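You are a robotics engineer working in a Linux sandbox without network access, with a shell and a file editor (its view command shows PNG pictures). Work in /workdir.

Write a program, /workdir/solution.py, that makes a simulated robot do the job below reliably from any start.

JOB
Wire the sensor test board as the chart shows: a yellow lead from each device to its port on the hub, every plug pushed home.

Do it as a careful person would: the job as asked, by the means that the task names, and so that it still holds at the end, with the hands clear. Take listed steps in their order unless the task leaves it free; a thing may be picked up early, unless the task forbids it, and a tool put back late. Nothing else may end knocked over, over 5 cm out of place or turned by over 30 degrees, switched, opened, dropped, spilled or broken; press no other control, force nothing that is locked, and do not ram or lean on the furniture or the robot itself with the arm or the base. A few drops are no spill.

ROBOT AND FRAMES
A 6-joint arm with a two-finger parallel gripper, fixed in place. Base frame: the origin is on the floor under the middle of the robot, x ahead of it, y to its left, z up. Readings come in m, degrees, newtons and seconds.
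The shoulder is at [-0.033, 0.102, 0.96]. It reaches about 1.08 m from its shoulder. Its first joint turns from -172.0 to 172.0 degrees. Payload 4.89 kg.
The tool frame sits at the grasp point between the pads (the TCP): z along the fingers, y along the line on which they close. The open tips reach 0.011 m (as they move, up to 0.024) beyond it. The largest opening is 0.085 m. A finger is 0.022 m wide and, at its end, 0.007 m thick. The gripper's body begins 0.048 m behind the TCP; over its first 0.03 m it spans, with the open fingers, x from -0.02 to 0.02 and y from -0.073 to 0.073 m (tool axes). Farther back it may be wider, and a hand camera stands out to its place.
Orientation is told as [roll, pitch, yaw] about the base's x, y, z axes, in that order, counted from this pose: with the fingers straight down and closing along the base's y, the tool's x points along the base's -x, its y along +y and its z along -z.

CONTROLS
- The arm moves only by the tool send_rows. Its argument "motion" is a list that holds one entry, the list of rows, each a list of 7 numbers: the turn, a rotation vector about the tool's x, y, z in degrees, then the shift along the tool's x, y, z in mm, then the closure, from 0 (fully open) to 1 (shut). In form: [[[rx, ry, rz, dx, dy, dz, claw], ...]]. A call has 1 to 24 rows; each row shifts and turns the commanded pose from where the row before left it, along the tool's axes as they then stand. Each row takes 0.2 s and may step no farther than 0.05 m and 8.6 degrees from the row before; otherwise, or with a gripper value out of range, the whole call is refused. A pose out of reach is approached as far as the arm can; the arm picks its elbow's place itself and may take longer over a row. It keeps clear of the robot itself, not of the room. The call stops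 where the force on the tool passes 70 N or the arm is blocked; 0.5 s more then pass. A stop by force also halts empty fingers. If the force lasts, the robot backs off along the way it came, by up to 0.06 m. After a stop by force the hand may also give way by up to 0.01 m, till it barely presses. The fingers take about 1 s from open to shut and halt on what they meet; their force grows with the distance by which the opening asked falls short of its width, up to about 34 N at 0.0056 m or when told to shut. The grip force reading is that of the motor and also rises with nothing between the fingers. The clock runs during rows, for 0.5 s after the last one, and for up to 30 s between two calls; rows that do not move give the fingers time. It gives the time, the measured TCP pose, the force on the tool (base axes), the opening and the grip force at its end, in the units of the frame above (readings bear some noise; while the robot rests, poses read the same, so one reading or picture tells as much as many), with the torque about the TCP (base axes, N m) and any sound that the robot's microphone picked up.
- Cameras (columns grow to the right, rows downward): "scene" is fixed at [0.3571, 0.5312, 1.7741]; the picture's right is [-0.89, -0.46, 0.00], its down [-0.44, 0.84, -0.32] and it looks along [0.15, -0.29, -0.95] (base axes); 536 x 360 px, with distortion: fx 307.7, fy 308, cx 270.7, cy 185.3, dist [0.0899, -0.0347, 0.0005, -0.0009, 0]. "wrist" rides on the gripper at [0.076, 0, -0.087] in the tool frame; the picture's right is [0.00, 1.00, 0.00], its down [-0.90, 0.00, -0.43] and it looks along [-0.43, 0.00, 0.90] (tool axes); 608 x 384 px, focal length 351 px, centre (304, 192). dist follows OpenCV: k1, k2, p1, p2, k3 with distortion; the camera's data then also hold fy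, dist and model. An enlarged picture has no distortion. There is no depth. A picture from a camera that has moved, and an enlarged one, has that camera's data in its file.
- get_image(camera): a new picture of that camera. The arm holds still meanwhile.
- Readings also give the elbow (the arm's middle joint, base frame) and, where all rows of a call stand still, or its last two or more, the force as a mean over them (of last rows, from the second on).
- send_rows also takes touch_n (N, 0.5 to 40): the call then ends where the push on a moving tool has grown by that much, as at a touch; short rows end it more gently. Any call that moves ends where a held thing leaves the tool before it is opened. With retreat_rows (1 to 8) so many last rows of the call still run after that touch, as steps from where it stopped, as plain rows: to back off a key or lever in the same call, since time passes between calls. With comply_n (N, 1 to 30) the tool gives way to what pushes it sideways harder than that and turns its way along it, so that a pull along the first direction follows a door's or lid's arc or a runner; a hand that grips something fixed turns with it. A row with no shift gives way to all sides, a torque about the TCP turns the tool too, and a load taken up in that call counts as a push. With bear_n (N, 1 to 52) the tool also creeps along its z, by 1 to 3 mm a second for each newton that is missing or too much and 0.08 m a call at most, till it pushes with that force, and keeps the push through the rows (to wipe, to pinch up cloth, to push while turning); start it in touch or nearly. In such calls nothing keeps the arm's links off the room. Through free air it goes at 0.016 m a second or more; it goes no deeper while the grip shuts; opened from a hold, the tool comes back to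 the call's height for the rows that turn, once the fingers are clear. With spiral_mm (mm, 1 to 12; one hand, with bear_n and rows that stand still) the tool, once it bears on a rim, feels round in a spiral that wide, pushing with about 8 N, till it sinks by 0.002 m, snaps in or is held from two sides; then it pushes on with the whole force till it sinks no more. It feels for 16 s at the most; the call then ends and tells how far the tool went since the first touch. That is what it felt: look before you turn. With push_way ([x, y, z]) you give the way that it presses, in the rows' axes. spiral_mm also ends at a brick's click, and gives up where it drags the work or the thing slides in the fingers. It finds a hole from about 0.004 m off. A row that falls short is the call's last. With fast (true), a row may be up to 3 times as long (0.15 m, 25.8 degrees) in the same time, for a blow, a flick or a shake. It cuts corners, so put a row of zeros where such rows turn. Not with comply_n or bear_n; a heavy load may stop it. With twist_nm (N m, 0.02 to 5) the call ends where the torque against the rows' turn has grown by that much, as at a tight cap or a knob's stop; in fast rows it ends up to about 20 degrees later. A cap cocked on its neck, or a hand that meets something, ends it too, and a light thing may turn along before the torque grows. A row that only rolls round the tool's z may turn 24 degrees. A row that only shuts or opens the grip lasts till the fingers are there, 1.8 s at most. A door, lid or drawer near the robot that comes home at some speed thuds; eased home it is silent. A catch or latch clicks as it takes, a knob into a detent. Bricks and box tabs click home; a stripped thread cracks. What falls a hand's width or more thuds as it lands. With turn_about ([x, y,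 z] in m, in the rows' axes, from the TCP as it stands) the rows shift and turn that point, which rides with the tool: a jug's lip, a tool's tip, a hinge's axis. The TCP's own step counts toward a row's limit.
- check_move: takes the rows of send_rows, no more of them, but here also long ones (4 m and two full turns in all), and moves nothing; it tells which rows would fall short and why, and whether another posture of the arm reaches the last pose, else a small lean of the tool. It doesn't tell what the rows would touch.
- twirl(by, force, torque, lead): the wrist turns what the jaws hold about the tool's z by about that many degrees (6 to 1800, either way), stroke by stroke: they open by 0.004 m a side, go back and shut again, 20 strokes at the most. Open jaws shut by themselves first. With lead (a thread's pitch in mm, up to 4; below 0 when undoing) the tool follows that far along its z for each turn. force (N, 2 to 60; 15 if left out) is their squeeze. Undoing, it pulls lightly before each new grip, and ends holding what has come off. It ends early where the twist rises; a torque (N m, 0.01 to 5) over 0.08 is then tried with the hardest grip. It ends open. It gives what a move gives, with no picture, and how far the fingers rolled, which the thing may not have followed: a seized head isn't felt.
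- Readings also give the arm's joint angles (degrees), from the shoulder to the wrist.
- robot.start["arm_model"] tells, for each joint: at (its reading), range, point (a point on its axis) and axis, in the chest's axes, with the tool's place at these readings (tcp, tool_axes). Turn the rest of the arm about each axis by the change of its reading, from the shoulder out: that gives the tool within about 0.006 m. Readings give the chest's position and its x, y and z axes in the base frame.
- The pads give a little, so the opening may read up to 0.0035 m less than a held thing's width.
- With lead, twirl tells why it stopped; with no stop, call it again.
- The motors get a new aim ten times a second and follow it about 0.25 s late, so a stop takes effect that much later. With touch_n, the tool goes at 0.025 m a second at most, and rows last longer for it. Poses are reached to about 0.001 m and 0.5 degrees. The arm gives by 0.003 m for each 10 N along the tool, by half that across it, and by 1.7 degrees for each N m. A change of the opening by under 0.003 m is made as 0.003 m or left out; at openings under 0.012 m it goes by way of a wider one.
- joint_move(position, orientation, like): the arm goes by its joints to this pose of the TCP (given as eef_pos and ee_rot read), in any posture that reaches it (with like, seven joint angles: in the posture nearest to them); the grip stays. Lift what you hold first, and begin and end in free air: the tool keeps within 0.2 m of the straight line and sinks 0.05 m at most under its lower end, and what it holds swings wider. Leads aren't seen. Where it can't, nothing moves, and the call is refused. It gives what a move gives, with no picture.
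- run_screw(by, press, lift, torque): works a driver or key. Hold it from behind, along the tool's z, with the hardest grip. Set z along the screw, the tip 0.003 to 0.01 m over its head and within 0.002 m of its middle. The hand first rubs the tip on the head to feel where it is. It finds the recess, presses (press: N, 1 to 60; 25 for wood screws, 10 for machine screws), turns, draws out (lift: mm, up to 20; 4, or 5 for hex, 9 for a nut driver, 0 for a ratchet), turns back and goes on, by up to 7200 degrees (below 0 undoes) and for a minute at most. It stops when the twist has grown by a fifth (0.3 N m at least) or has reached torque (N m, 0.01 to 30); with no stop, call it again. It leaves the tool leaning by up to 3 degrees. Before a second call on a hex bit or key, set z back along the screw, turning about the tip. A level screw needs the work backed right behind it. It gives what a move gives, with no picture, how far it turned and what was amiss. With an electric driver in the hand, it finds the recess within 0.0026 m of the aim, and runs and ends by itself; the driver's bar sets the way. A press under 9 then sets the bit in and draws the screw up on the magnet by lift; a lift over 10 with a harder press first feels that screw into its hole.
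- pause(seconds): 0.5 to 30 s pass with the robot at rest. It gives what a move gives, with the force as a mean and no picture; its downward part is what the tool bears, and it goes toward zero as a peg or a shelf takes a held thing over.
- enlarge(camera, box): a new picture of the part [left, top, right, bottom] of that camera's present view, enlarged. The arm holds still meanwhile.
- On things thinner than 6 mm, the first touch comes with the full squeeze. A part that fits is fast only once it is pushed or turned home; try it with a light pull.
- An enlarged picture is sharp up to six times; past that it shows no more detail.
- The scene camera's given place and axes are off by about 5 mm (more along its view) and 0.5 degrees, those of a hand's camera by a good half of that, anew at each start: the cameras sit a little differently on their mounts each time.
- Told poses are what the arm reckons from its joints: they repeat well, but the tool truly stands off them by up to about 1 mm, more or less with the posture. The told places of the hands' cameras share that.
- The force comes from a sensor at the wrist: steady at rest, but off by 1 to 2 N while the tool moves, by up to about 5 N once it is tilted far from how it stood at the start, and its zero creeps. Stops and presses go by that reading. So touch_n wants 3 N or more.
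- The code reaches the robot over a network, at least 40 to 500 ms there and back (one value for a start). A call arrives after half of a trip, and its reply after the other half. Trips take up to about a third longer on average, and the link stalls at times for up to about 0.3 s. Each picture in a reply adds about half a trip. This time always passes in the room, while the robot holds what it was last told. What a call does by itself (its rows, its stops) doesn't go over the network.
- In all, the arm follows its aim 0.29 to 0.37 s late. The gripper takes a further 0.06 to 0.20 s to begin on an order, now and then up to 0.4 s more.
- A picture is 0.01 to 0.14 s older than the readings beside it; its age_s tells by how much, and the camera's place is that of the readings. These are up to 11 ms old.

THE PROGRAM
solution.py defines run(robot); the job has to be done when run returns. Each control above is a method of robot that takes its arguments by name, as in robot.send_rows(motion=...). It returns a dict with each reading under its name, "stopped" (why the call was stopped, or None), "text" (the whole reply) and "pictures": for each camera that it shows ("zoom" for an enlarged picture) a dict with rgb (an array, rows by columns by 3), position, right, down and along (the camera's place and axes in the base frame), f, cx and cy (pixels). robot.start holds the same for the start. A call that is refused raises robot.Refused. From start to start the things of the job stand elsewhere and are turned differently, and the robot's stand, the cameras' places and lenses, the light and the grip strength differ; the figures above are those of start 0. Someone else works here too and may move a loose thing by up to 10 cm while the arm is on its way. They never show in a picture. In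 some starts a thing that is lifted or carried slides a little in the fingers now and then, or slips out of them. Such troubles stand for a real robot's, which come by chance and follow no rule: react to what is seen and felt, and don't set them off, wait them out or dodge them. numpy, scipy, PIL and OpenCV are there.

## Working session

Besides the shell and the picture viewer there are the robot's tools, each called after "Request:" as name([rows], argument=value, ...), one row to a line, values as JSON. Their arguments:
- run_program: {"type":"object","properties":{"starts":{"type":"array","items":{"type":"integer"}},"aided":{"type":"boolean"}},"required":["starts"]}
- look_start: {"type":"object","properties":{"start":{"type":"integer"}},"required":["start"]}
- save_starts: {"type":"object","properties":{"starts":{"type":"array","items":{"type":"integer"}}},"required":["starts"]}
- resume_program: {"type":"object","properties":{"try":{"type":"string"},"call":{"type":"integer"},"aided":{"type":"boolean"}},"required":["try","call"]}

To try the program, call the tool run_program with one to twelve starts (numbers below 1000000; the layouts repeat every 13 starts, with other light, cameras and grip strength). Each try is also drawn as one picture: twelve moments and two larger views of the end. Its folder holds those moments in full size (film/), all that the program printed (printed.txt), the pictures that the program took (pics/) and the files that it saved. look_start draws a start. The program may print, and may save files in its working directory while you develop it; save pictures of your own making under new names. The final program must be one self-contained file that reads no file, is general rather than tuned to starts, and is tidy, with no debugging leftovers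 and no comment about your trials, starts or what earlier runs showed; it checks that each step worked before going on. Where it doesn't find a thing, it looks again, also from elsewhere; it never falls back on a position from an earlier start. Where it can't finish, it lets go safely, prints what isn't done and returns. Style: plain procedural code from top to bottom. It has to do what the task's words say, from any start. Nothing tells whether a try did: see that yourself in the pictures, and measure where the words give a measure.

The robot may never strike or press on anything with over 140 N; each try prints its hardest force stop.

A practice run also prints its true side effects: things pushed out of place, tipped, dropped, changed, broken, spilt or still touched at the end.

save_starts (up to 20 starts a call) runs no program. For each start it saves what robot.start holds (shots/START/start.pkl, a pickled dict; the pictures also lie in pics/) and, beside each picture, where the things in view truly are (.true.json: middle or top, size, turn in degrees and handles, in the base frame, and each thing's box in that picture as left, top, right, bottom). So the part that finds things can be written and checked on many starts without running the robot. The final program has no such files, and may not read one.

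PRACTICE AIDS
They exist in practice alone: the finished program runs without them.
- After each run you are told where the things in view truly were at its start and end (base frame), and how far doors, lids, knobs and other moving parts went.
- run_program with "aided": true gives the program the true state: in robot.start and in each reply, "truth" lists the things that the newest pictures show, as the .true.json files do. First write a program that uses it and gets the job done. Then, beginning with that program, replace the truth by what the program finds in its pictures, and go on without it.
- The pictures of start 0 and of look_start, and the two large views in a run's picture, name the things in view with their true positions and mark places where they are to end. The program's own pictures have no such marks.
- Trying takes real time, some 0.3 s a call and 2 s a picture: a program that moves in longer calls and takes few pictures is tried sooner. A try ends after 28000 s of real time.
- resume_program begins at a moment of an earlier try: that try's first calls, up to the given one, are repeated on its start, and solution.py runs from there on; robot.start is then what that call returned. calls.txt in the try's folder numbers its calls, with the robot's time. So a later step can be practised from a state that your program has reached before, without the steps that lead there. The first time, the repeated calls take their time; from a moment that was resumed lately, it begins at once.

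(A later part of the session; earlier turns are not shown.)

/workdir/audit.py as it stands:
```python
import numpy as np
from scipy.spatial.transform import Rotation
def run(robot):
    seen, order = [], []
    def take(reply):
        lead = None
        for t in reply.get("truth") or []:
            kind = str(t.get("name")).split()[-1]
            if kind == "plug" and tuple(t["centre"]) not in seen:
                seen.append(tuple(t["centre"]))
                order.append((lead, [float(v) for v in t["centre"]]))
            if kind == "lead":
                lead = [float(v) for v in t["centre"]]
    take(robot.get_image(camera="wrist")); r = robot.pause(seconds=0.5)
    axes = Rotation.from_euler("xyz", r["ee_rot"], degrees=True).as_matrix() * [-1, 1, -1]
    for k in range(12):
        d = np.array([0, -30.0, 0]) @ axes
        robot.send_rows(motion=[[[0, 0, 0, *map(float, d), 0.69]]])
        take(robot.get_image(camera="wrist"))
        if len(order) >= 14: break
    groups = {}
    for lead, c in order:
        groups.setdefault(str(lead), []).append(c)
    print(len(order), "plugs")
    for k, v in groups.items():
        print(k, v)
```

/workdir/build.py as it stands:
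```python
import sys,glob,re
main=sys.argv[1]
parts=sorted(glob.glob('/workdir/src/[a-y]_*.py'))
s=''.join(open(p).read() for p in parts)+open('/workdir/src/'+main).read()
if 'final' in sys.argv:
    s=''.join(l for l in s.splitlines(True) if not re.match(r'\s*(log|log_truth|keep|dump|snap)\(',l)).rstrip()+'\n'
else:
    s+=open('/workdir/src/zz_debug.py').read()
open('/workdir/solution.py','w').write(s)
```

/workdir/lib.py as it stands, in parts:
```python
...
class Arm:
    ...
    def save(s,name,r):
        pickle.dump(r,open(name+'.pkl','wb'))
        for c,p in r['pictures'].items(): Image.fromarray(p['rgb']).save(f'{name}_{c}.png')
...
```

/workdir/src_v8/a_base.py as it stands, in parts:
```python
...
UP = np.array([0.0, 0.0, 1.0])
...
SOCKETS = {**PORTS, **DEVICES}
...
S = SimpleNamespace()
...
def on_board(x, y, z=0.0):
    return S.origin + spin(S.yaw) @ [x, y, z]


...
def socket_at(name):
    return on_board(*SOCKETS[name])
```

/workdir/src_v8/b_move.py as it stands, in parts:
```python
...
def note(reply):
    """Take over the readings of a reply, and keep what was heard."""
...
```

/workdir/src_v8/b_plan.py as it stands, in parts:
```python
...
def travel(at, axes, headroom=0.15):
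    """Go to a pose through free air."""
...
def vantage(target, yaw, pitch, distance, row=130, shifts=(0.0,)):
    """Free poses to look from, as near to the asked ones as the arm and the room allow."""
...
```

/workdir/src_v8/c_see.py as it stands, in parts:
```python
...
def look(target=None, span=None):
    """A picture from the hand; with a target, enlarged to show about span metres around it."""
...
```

View /workdir/v/end_130006.png

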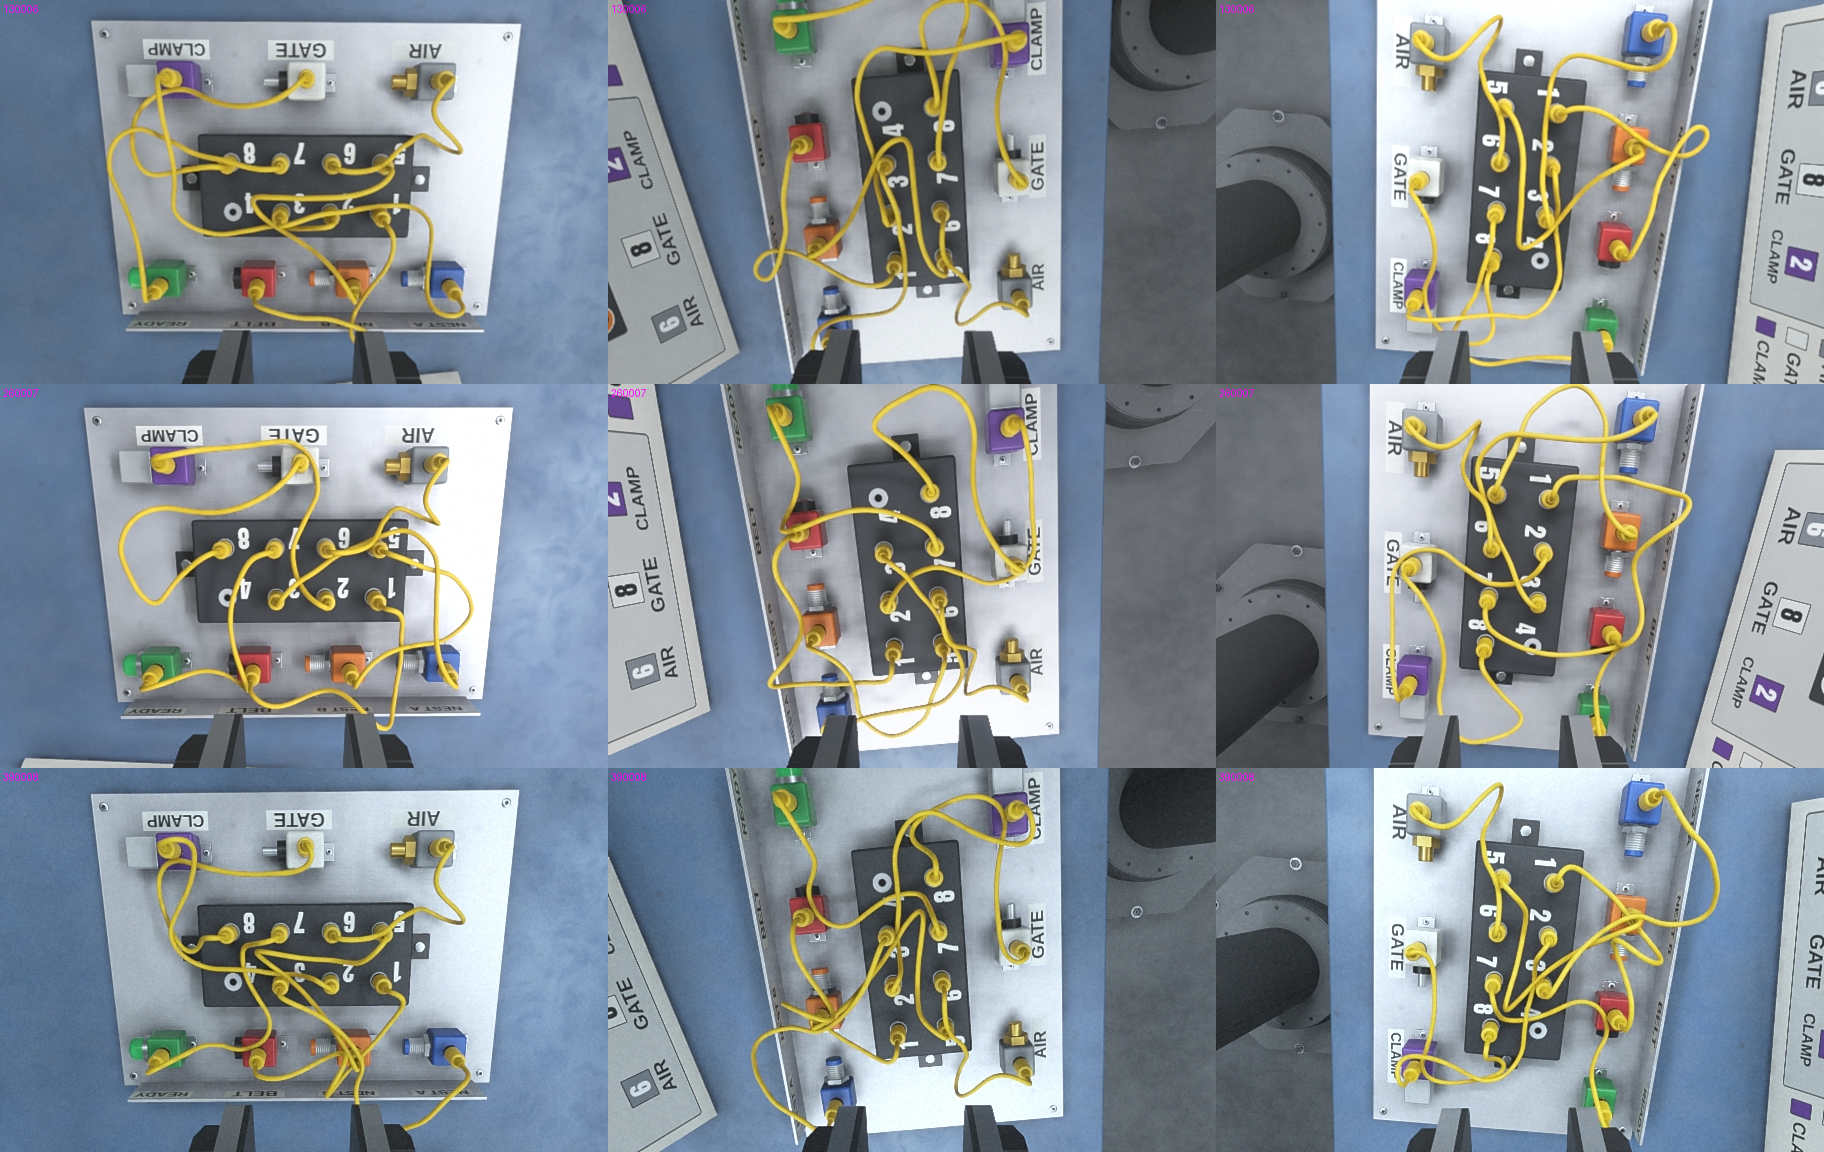

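View /workdir/v/end_520009.png

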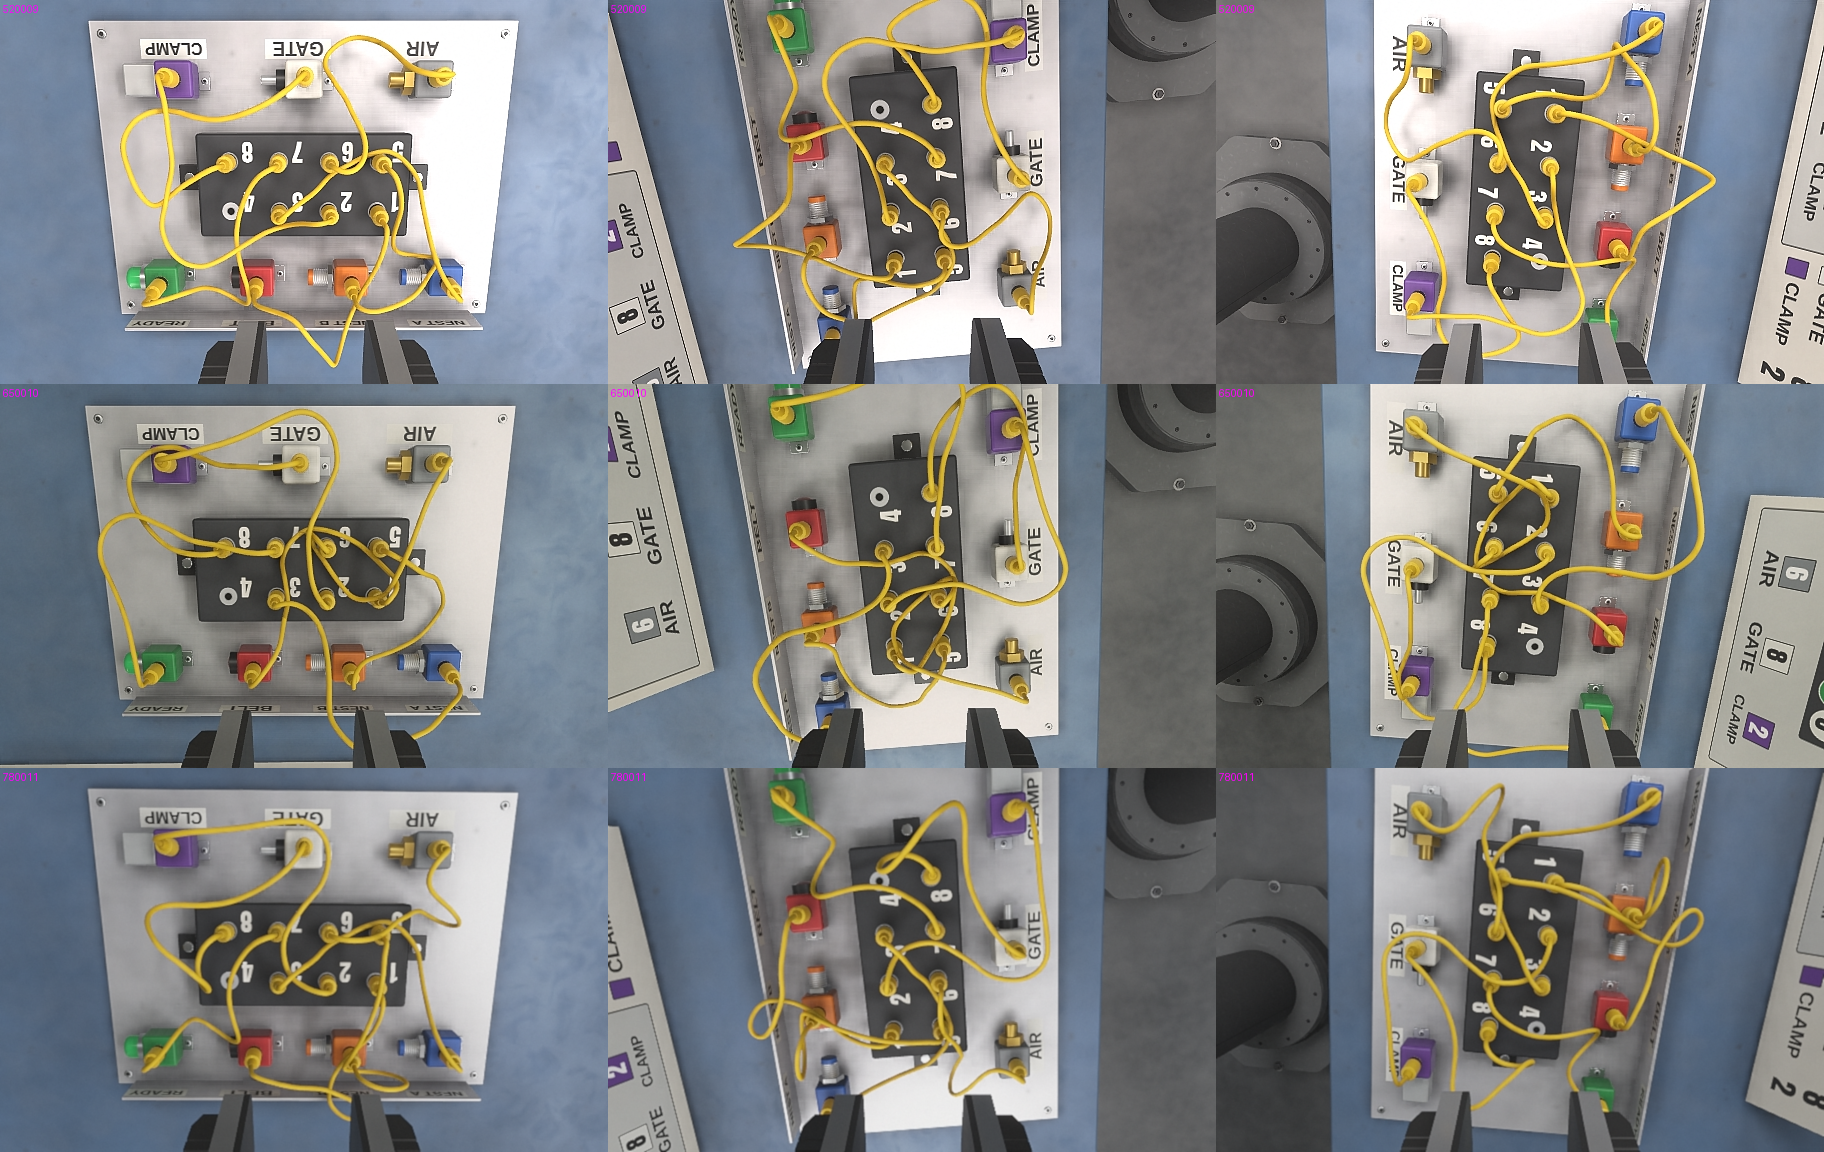

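View /workdir/v/end_910012.png

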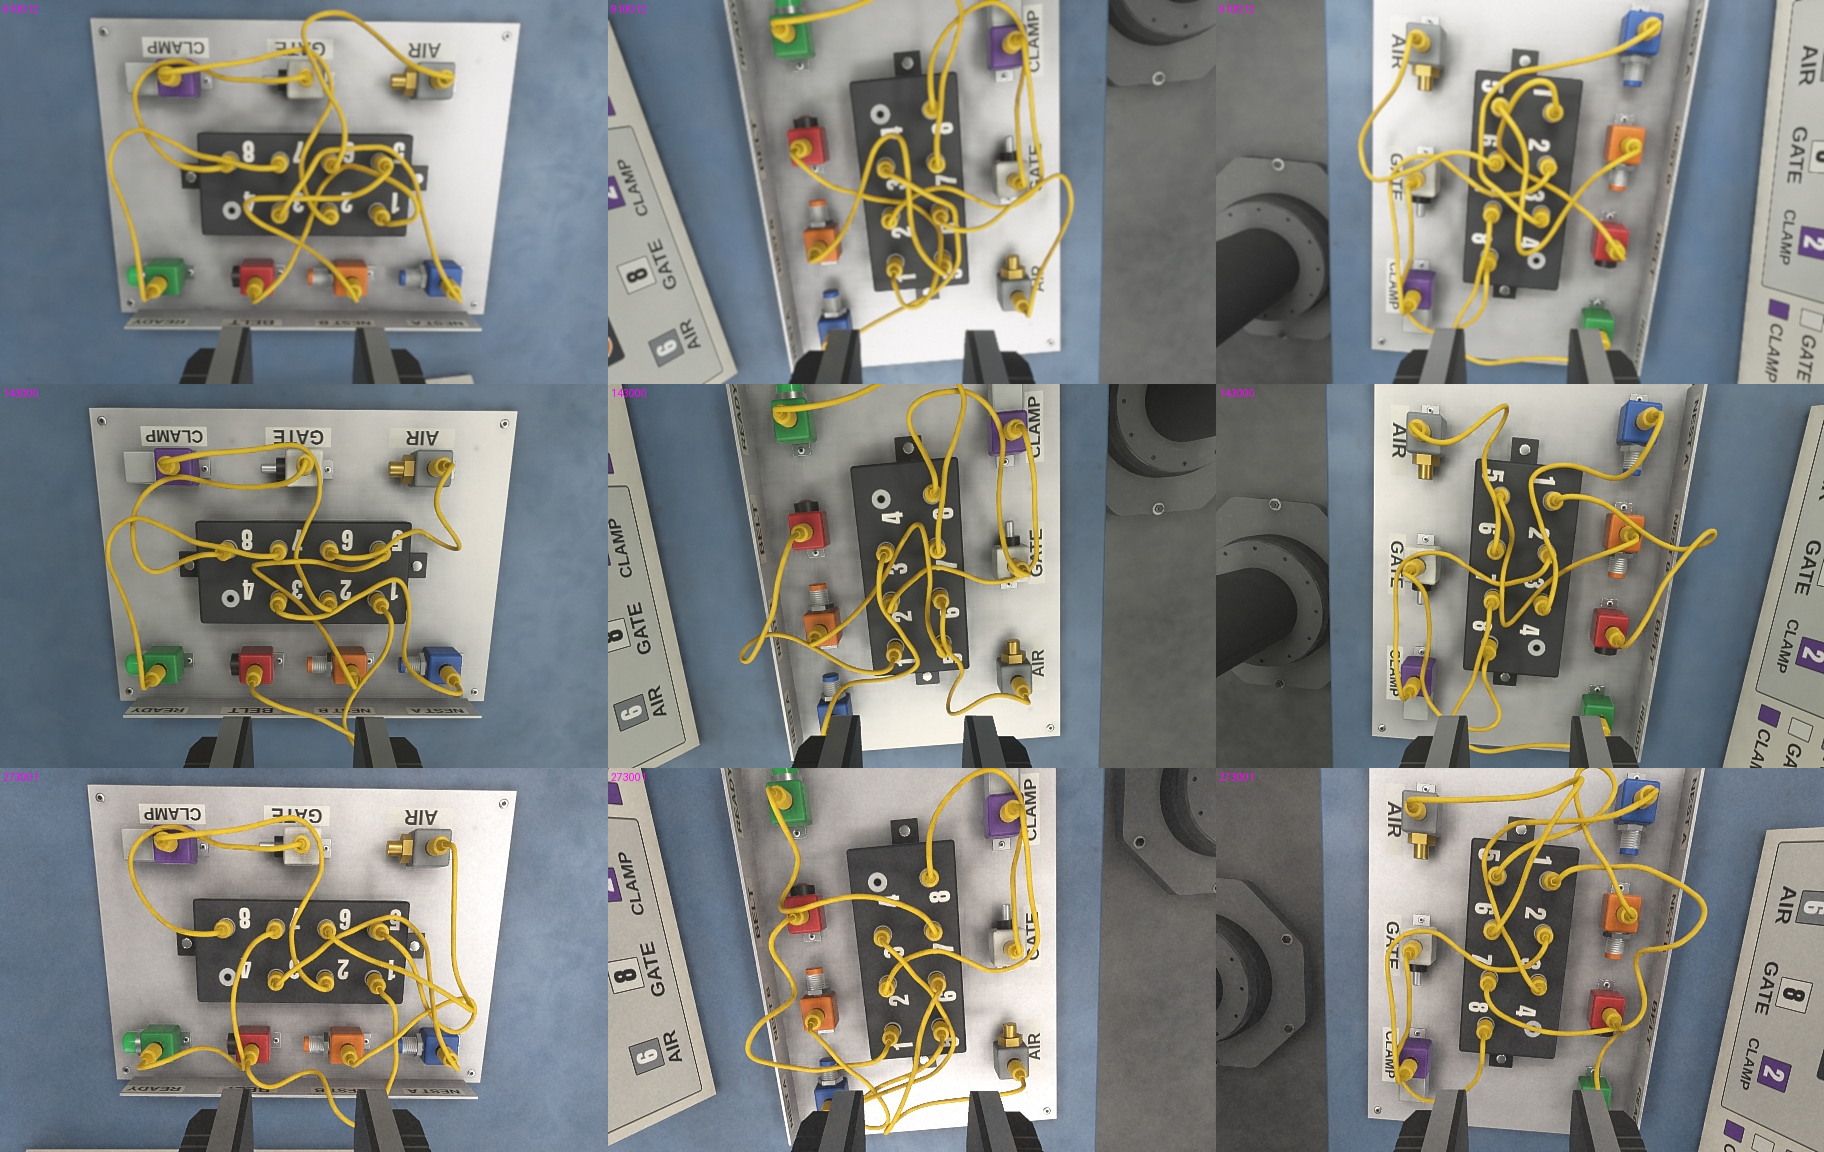

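View /workdir/v/end_403002.png

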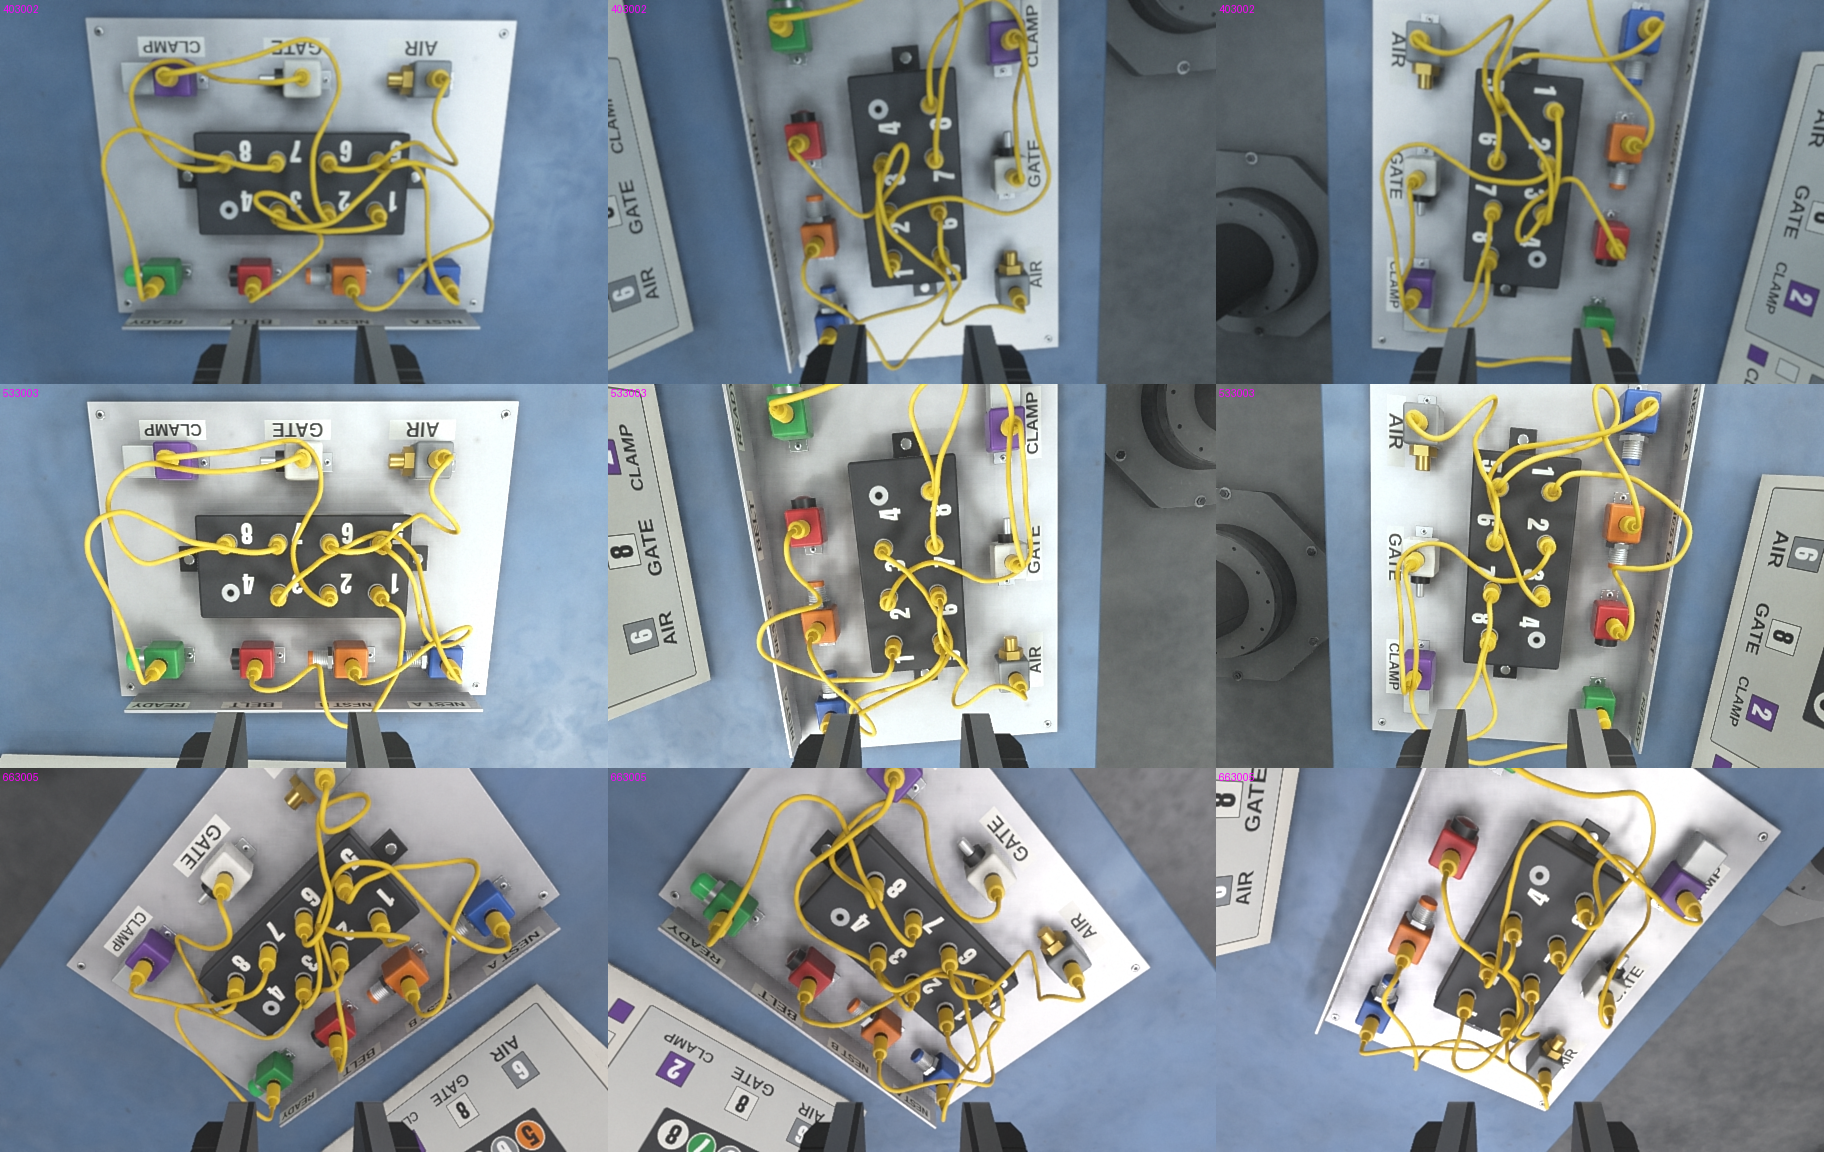

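```bash
cd /workdir; tail -130 runs/058_start663005/calls.txt | awk '{printf "%s:%s:%s ", $1,$2,$4} END{print ""}'; ls runs/058_start663005/pics/*zoom.png | tail -32 | xargs -n1 basename | tr '\n' ' '; cp audit.py solution.py
```

```text
450:838.8:enlarge 451:840.8:send_rows 452:840.9:enlarge 453:844.1:send_rows 454:844.2:enlarge 455:845.8:send_rows 456:845.9:enlarge 457:847.4:send_rows 458:848.9:send_rows 459:850.2:send_rows 460:854.4:send_rows 461:854.4:enlarge 462:856.3:send_rows 463:856.4:enlarge 464:858.0:send_rows 465:860.4:send_rows 466:862.9:send_rows 467:863.8:send_rows 468:865.1:send_rows 469:869.5:send_rows 470:873.8:send_rows 471:877.1:send_rows 472:880.4:send_rows 473:880.5:enlarge 474:880.6:enlarge 475:886.1:send_rows 476:886.2:enlarge 477:888.2:send_rows 478:888.3:enlarge 479:892.7:send_rows 480:892.7:enlarge 481:894.4:send_rows 482:894.5:enlarge 483:895.9:send_rows 484:897.5:send_rows 485:898.8:send_rows 486:902.8:send_rows 487:906.5:send_rows 488:908.6:pause 489:912.7:send_rows 490:914.3:send_rows 491:914.4:enlarge 492:916.2:send_rows 493:916.3:enlarge 494:917.7:send_rows 495:919.8:send_rows 496:922.1:send_rows 497:923.4:send_rows 498:924.7:send_rows 499:925.6:send_rows 500:926.5:send_rows 501:927.9:send_rows 502:930.2:send_rows 503:931.7:send_rows 504:934.3:send_rows 505:935.2:send_rows 506:936.5:send_rows 507:937.8:send_rows 508:939.3:send_rows 509:940.9:send_rows 510:944.0:send_rows 511:944.1:enlarge 512:945.9:send_rows 513:946.0:enlarge 514:947.2:send_rows 515:949.7:send_rows 516:954.2:send_rows 517:955.3:send_rows 518:957.5:send_rows 519:960.0:send_rows 520:960.9:send_rows 521:962.2:send_rows 522:963.3:send_rows 523:964.6:send_rows 524:966.5:send_rows 525:969.3:send_rows 526:969.3:enlarge 527:971.2:send_rows 528:971.3:enlarge 529:972.6:send_rows 530:975.3:send_rows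 531:977.8:send_rows 532:978.7:send_rows 533:980.5:send_rows 534:984.6:send_rows 535:988.7:send_rows 536:991.4:send_rows 537:991.5:enlarge 538:991.6:enlarge 539:995.5:send_rows 540:998.8:send_rows 541:998.9:enlarge 542:1001.1:send_rows 543:1001.1:enlarge 544:1003.9:send_rows 545:1004.1:enlarge 546:1006.1:send_rows 547:1006.2:enlarge 548:1009.2:send_rows 549:1009.3:enlarge 550:1011.2:send_rows 551:1011.2:enlarge 552:1012.7:send_rows 553:1014.0:send_rows 554:1015.4:send_rows 555:1019.1:send_rows 556:1022.8:send_rows 557:1022.9:enlarge 558:1024.9:send_rows 559:1025.0:enlarge 560:1026.4:send_rows 561:1028.7:send_rows 562:1031.4:send_rows 563:1032.3:send_rows 564:1033.6:send_rows 565:1038.0:send_rows 566:1042.3:send_rows 567:1046.8:send_rows 568:1046.9:enlarge 569:1050.9:send_rows 570:1050.9:enlarge 571:1054.5:send_rows 572:1058.1:send_rows 573:1058.1:enlarge 574:1060.7:send_rows 575:1060.8:enlarge 576:1064.8:send_rows 577:1064.9:enlarge 578:1068.5:send_rows 579:1068.6:enlarge 
505_zoom.png 507_zoom.png 512_zoom.png 514_zoom.png 525_zoom.png 526_zoom.png 528_zoom.png 530_zoom.png 532_zoom.png 534_zoom.png 543_zoom.png 545_zoom.png 564_zoom.png 566_zoom.png 580_zoom.png 582_zoom.png 591_zoom.png 592_zoom.png 595_zoom.png 597_zoom.png 599_zoom.png 601_zoom.png 603_zoom.png 605_zoom.png 612_zoom.png 614_zoom.png 623_zoom.png 625_zoom.png 628_zoom.png 630_zoom.png 632_zoom.png 634_zoom.png 
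```

Request:
resume_program(try="058_start663005", call=579, aided=true)

```text
start 663005: the program ran to its end; ended at 1082 s after 26 calls; force stops 0; side effects: none; picture: runs/059_start663005/film.png
truly, at the start (base frame, m): yellow lead middle [0.529, 0.626, 0.743]; yellow plug middle [0.493, 0.531, 0.747], turned -2.0 degrees; yellow plug middle [0.533, 0.525, 0.747], turned 162.0 degrees; yellow lead middle [0.617, 0.649, 0.743]; yellow plug middle [0.597, 0.546, 0.747], turned 21.0 degrees; yellow plug middle [0.626, 0.554, 0.747], turned 26.0 degrees; yellow lead middle [0.7, 0.598, 0.743]; yellow plug middle [0.688, 0.498, 0.747], turned 84.0 degrees; yellow plug middle [0.727, 0.499, 0.747], turned 158.0 degrees; yellow lead middle [0.792, 0.586, 0.743]; yellow plug middle [0.827, 0.491, 0.747], turned 38.0 degrees; yellow plug middle [0.861, 0.512, 0.747], turned -158.0 degrees; yellow lead middle [0.625, -0.099, 0.744]; yellow plug middle [0.553, -0.028, 0.747], turned 36.0 degrees; yellow plug middle [0.585, -0.004, 0.747], turned -1.0 degrees; yellow lead middle [0.653, -0.081, 0.744]
truly, at the end (base frame, m): yellow lead middle [0.63, 0.286, 0.829]; yellow plug middle [0.695, 0.215, 0.792], turned -114.0 degrees; yellow plug middle [0.627, 0.326, 0.793], turned -71.0 degrees; yellow lead middle [0.638, 0.359, 0.814]; yellow plug middle [0.583, 0.327, 0.793], turned -52.0 degrees; yellow plug middle [0.695, 0.305, 0.792], turned 12.0 degrees; yellow lead middle [0.622, 0.329, 0.812]; yellow plug middle [0.626, 0.238, 0.792], turned -117.0 degrees; yellow plug middle [0.695, 0.395, 0.792], turned 134.0 degrees; yellow lead middle [0.551, 0.343, 0.799]; yellow plug middle [0.583, 0.282, 0.792], turned -118.0 degrees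; yellow plug middle [0.515, 0.37, 0.792], turned -164.0 degrees; yellow lead middle [0.552, 0.195, 0.795]; yellow plug middle [0.584, 0.195, 0.793], turned -79.0 degrees; yellow plug middle [0.515, 0.26, 0.793], turned -81.0 degrees; yellow lead middle [0.603, 0.191, 0.8]
10 plugs
[0.63, 0.286, 0.829] [[0.695, 0.215, 0.792], [0.627, 0.326, 0.793]]
[0.638, 0.359, 0.814] [[0.583, 0.327, 0.793], [0.695, 0.305, 0.792]]
[0.622, 0.329, 0.812] [[0.626, 0.238, 0.792], [0.695, 0.395, 0.792]]
[0.551, 0.343, 0.799] [[0.583, 0.282, 0.792], [0.515, 0.37, 0.792]]
[0.552, 0.195, 0.795] [[0.584, 0.195, 0.793], [0.515, 0.26, 0.793]]
```

```bash
cd /workdir; cp final_056.py solution.py
```

```text
(no output)
```

```bash
cd /workdir; cat > audit2.py <<'E'
import numpy as np
from scipy.spatial.transform import Rotation
def run(robot):
    seen = {}
    def take(reply):
        lead = None
        for t in reply.get("truth") or []:
            kind = str(t.get("name")).split()[-1]
            if kind == "lead":
                lead = tuple(float(v) for v in t["centre"])
            if kind == "plug":
                seen.setdefault(tuple(float(v) for v in t["centre"]), lead)
    r = robot.pause(seconds=0.5)
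    r = robot.joint_move(position=[0.6, 0.2, 1.05], orientation=[0, 0, 0])
    axes = Rotation.from_euler("xyz", r["ee_rot"], degrees=True).as_matrix() * [-1, 1, -1]
    take(robot.get_image(camera="wrist"))
    for k in range(14):
        d = np.array([0, -30.0, 0]) @ axes
        robot.send_rows(motion=[[[0, 0, 0, *map(float, d), 0.69]]])
        take(robot.get_image(camera="wrist"))
        if len(seen) >= 14: break
    print(len(seen), "plugs")
    for c, lead in seen.items():
        print(lead, c)
E
cp audit2.py solution.py
```

```text
(no output)
```

Request:
resume_program(try="058_start663005", call=579, aided=true)

```text
start 663005: the program ran to its end; ended at 1088 s after 31 calls; force stops 0; side effects: none; picture: runs/060_start663005/film.png
truly, at the start (base frame, m): yellow lead middle [0.529, 0.626, 0.743]; yellow plug middle [0.493, 0.531, 0.747], turned -2.0 degrees; yellow plug middle [0.533, 0.525, 0.747], turned 162.0 degrees; yellow lead middle [0.617, 0.649, 0.743]; yellow plug middle [0.597, 0.546, 0.747], turned 21.0 degrees; yellow plug middle [0.626, 0.554, 0.747], turned 26.0 degrees; yellow lead middle [0.7, 0.598, 0.743]; yellow plug middle [0.688, 0.498, 0.747], turned 84.0 degrees; yellow plug middle [0.727, 0.499, 0.747], turned 158.0 degrees; yellow lead middle [0.792, 0.586, 0.743]; yellow plug middle [0.827, 0.491, 0.747], turned 38.0 degrees; yellow plug middle [0.861, 0.512, 0.747], turned -158.0 degrees; yellow lead middle [0.625, -0.099, 0.744]; yellow plug middle [0.553, -0.028, 0.747], turned 36.0 degrees; yellow plug middle [0.585, -0.004, 0.747], turned -1.0 degrees; yellow lead middle [0.653, -0.081, 0.744]
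truly, at the end (base frame, m): yellow lead middle [0.63, 0.286, 0.829]; yellow plug middle [0.695, 0.215, 0.792], turned -114.0 degrees; yellow plug middle [0.627, 0.326, 0.793], turned -71.0 degrees; yellow lead middle [0.638, 0.359, 0.814]; yellow plug middle [0.583, 0.327, 0.793], turned -52.0 degrees; yellow plug middle [0.695, 0.305, 0.792], turned 12.0 degrees; yellow lead middle [0.622, 0.329, 0.812]; yellow plug middle [0.626, 0.238, 0.792], turned -117.0 degrees; yellow plug middle [0.695, 0.395, 0.792], turned 134.0 degrees; yellow lead middle [0.551, 0.343, 0.799]; yellow plug middle [0.583, 0.282, 0.792], turned -118.0 degrees; yellow plug middle [0.515, 0.37, 0.792], turned -164.0 degrees; yellow lead middle [0.552, 0.195, 0.795]; yellow plug middle [0.584, 0.195, 0.793], turned -79.0 degrees; yellow plug middle [0.515, 0.26, 0.793], turned -81.0 degrees; yellow lead middle [0.603, 0.191, 0.8]
10 plugs
(0.63, 0.286, 0.829) (0.695, 0.215, 0.792)
(0.63, 0.286, 0.829) (0.627, 0.326, 0.793)
(0.638, 0.359, 0.814) (0.583, 0.327, 0.793)
(0.638, 0.359, 0.814) (0.695, 0.305, 0.792)
(0.622, 0.329, 0.812) (0.626, 0.238, 0.792)
(0.622, 0.329, 0.812) (0.695, 0.395, 0.792)
(0.551, 0.343, 0.799) (0.583, 0.282, 0.792)
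(0.551, 0.343, 0.799) (0.515, 0.37, 0.792)
(0.552, 0.195, 0.795) (0.584, 0.195, 0.793)
(0.552, 0.195, 0.795) (0.515, 0.26, 0.793)
```

```bash
cd /workdir; cp final_056.py solution.py
```

```text
(no output)
```

```bash
cd /workdir; cat > src/z_side.py <<'E'


def run(robot):
    from PIL import Image, ImageDraw
    S.robot, S.chest, S.focal = robot, np.array(robot.start["chest position"]), 351.0
    S.origin, S.yaw, S.chart, S.pairs = np.array([0.605, 0.26, 0.7782]), 0.0, None, {}
    S.table = 0.74
    S.mount, S.balance = np.zeros(6), np.ones(3)
    S.claw, S.held, S.heard, S.popped = 0.69, None, "", False
    S.seated = [n for n in SOCKETS if n != 4]
    S.attempt = 0
    note(robot.start)
    S.aim = (S.at, S.axes)
    names = ["CLAMP", 2, 7, "READY", "GATE", 8]
    sheet = Image.new("RGB", (304 * 6, 384 * 2))
    for r, (yaw, pitch) in enumerate(((0, -30), (60, -30))):
        travel(*vantage(on_board(0, -0.04, 0.01), yaw, pitch, 0.3, 150)[0])
        for c, n in enumerate(names):
            view = look(socket_at(n) + 0.01 * UP, 0.09)
            im = Image.fromarray(view.rgb.astype(np.uint8)).resize((608, 384)).crop((152, 0, 456, 384))
            ImageDraw.Draw(im).text((3, 3), str(n), fill=(255, 0, 255))
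            sheet.paste(im, (304 * c, 384 * r))
    sheet.save("side.png")
E
python3 build.py z_side.py
```

```text
(no output)
```

Request:
resume_program(try="058_start663005", call=579, aided=false)

```text
start 663005: the program ran to its end; ended at 1078 s after 14 calls; force stops 0; side effects: none; picture: runs/061_start663005/film.png
truly, at the start (base frame, m): yellow lead middle [0.529, 0.626, 0.743]; yellow plug middle [0.493, 0.531, 0.747], turned -2.0 degrees; yellow plug middle [0.533, 0.525, 0.747], turned 162.0 degrees; yellow lead middle [0.617, 0.649, 0.743]; yellow plug middle [0.597, 0.546, 0.747], turned 21.0 degrees; yellow plug middle [0.626, 0.554, 0.747], turned 26.0 degrees; yellow lead middle [0.7, 0.598, 0.743]; yellow plug middle [0.688, 0.498, 0.747], turned 84.0 degrees; yellow plug middle [0.727, 0.499, 0.747], turned 158.0 degrees; yellow lead middle [0.792, 0.586, 0.743]; yellow plug middle [0.827, 0.491, 0.747], turned 38.0 degrees; yellow plug middle [0.861, 0.512, 0.747], turned -158.0 degrees; yellow lead middle [0.625, -0.099, 0.744]; yellow plug middle [0.553, -0.028, 0.747], turned 36.0 degrees; yellow plug middle [0.585, -0.004, 0.747], turned -1.0 degrees; yellow lead middle [0.653, -0.081, 0.744]
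truly, at the end (base frame, m): yellow lead middle [0.63, 0.286, 0.829]; yellow plug middle [0.695, 0.215, 0.792], turned -114.0 degrees; yellow plug middle [0.627, 0.326, 0.793], turned -71.0 degrees; yellow lead middle [0.638, 0.359, 0.814]; yellow plug middle [0.583, 0.327, 0.793], turned -52.0 degrees; yellow plug middle [0.695, 0.305, 0.792], turned 12.0 degrees; yellow lead middle [0.622, 0.329, 0.812]; yellow plug middle [0.626, 0.238, 0.792], turned -117.0 degrees; yellow plug middle [0.695, 0.395, 0.792], turned 134.0 degrees; yellow lead middle [0.551, 0.343, 0.799]; yellow plug middle [0.583, 0.282, 0.792], turned -118.0 degrees; yellow plug middle [0.515, 0.37, 0.792], turned -164.0 degrees; yellow lead middle [0.552, 0.195, 0.795]; yellow plug middle [0.584, 0.195, 0.793], turned -79.0 degrees; yellow plug middle [0.515, 0.26, 0.793], turned -81.0 degrees; yellow lead middle [0.603, 0.191, 0.8]
```

```bash
cd /workdir; cp final_056.py solution.py; ls runs/061*
```

```text
calls.txt
film
film.png
pics
printed.txt
side.png
solution.py
```

View /workdir/runs/061_start663005/side.png

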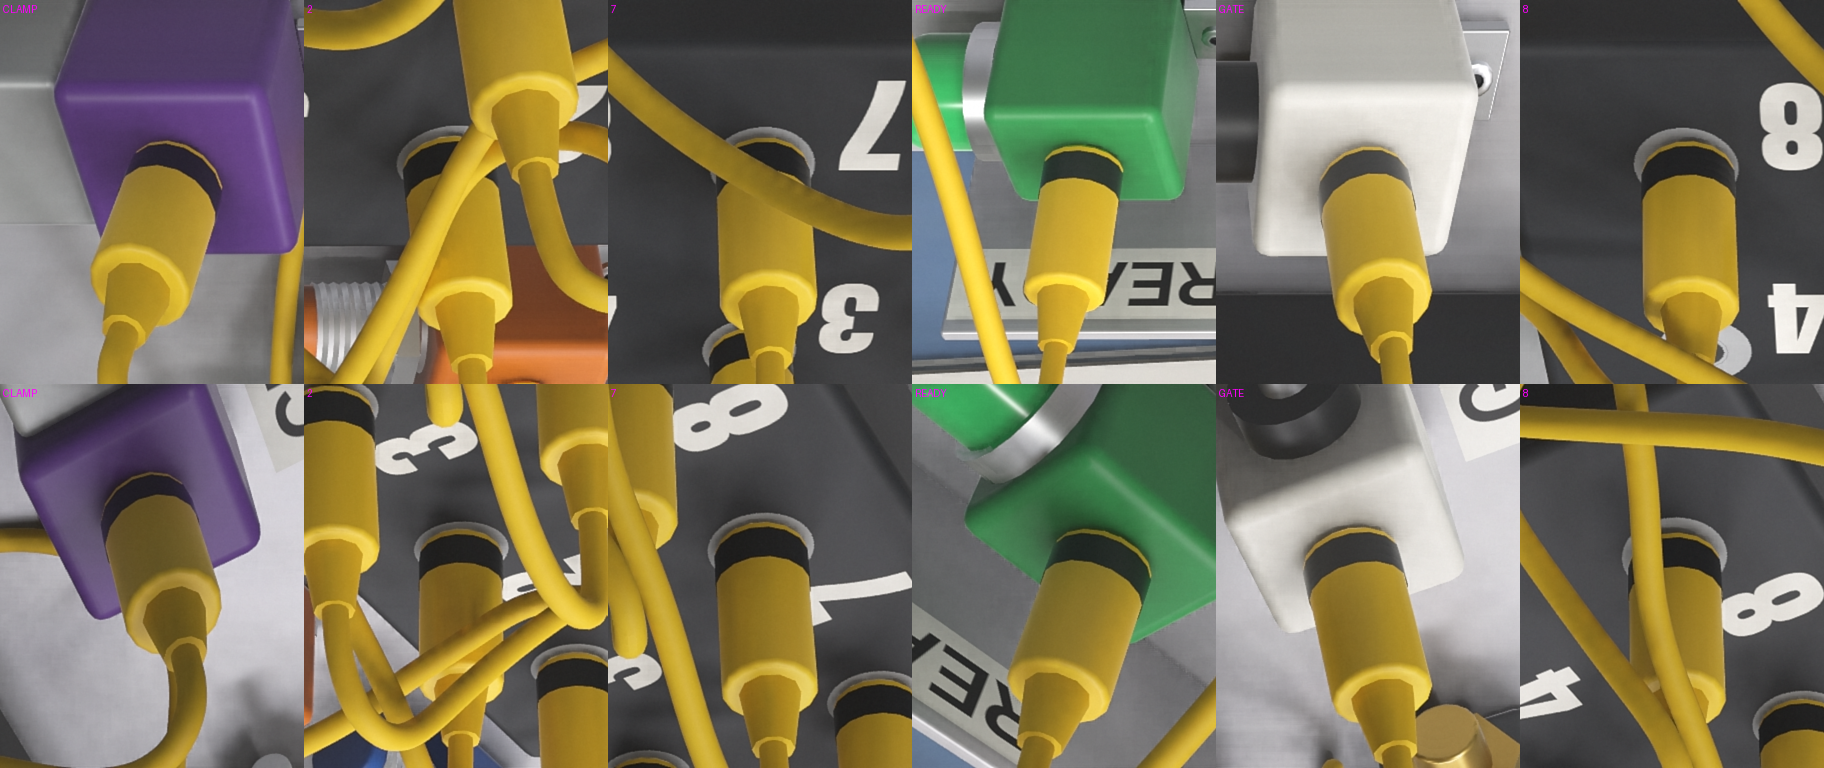

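```bash
cd /workdir; cmp solution.py final_056.py && echo same; python3 -c "
print([(n,n%13) for n in [26005,39005,52005,26006,39006,26007,39007,52007,26009,39009,52009,26004]])"
```

```text
same
[(26005, 5), (39005, 5), (52005, 5), (26006, 6), (39006, 6), (26007, 7), (39007, 7), (52007, 7), (26009, 9), (39009, 9), (52009, 9), (26004, 4)]
```

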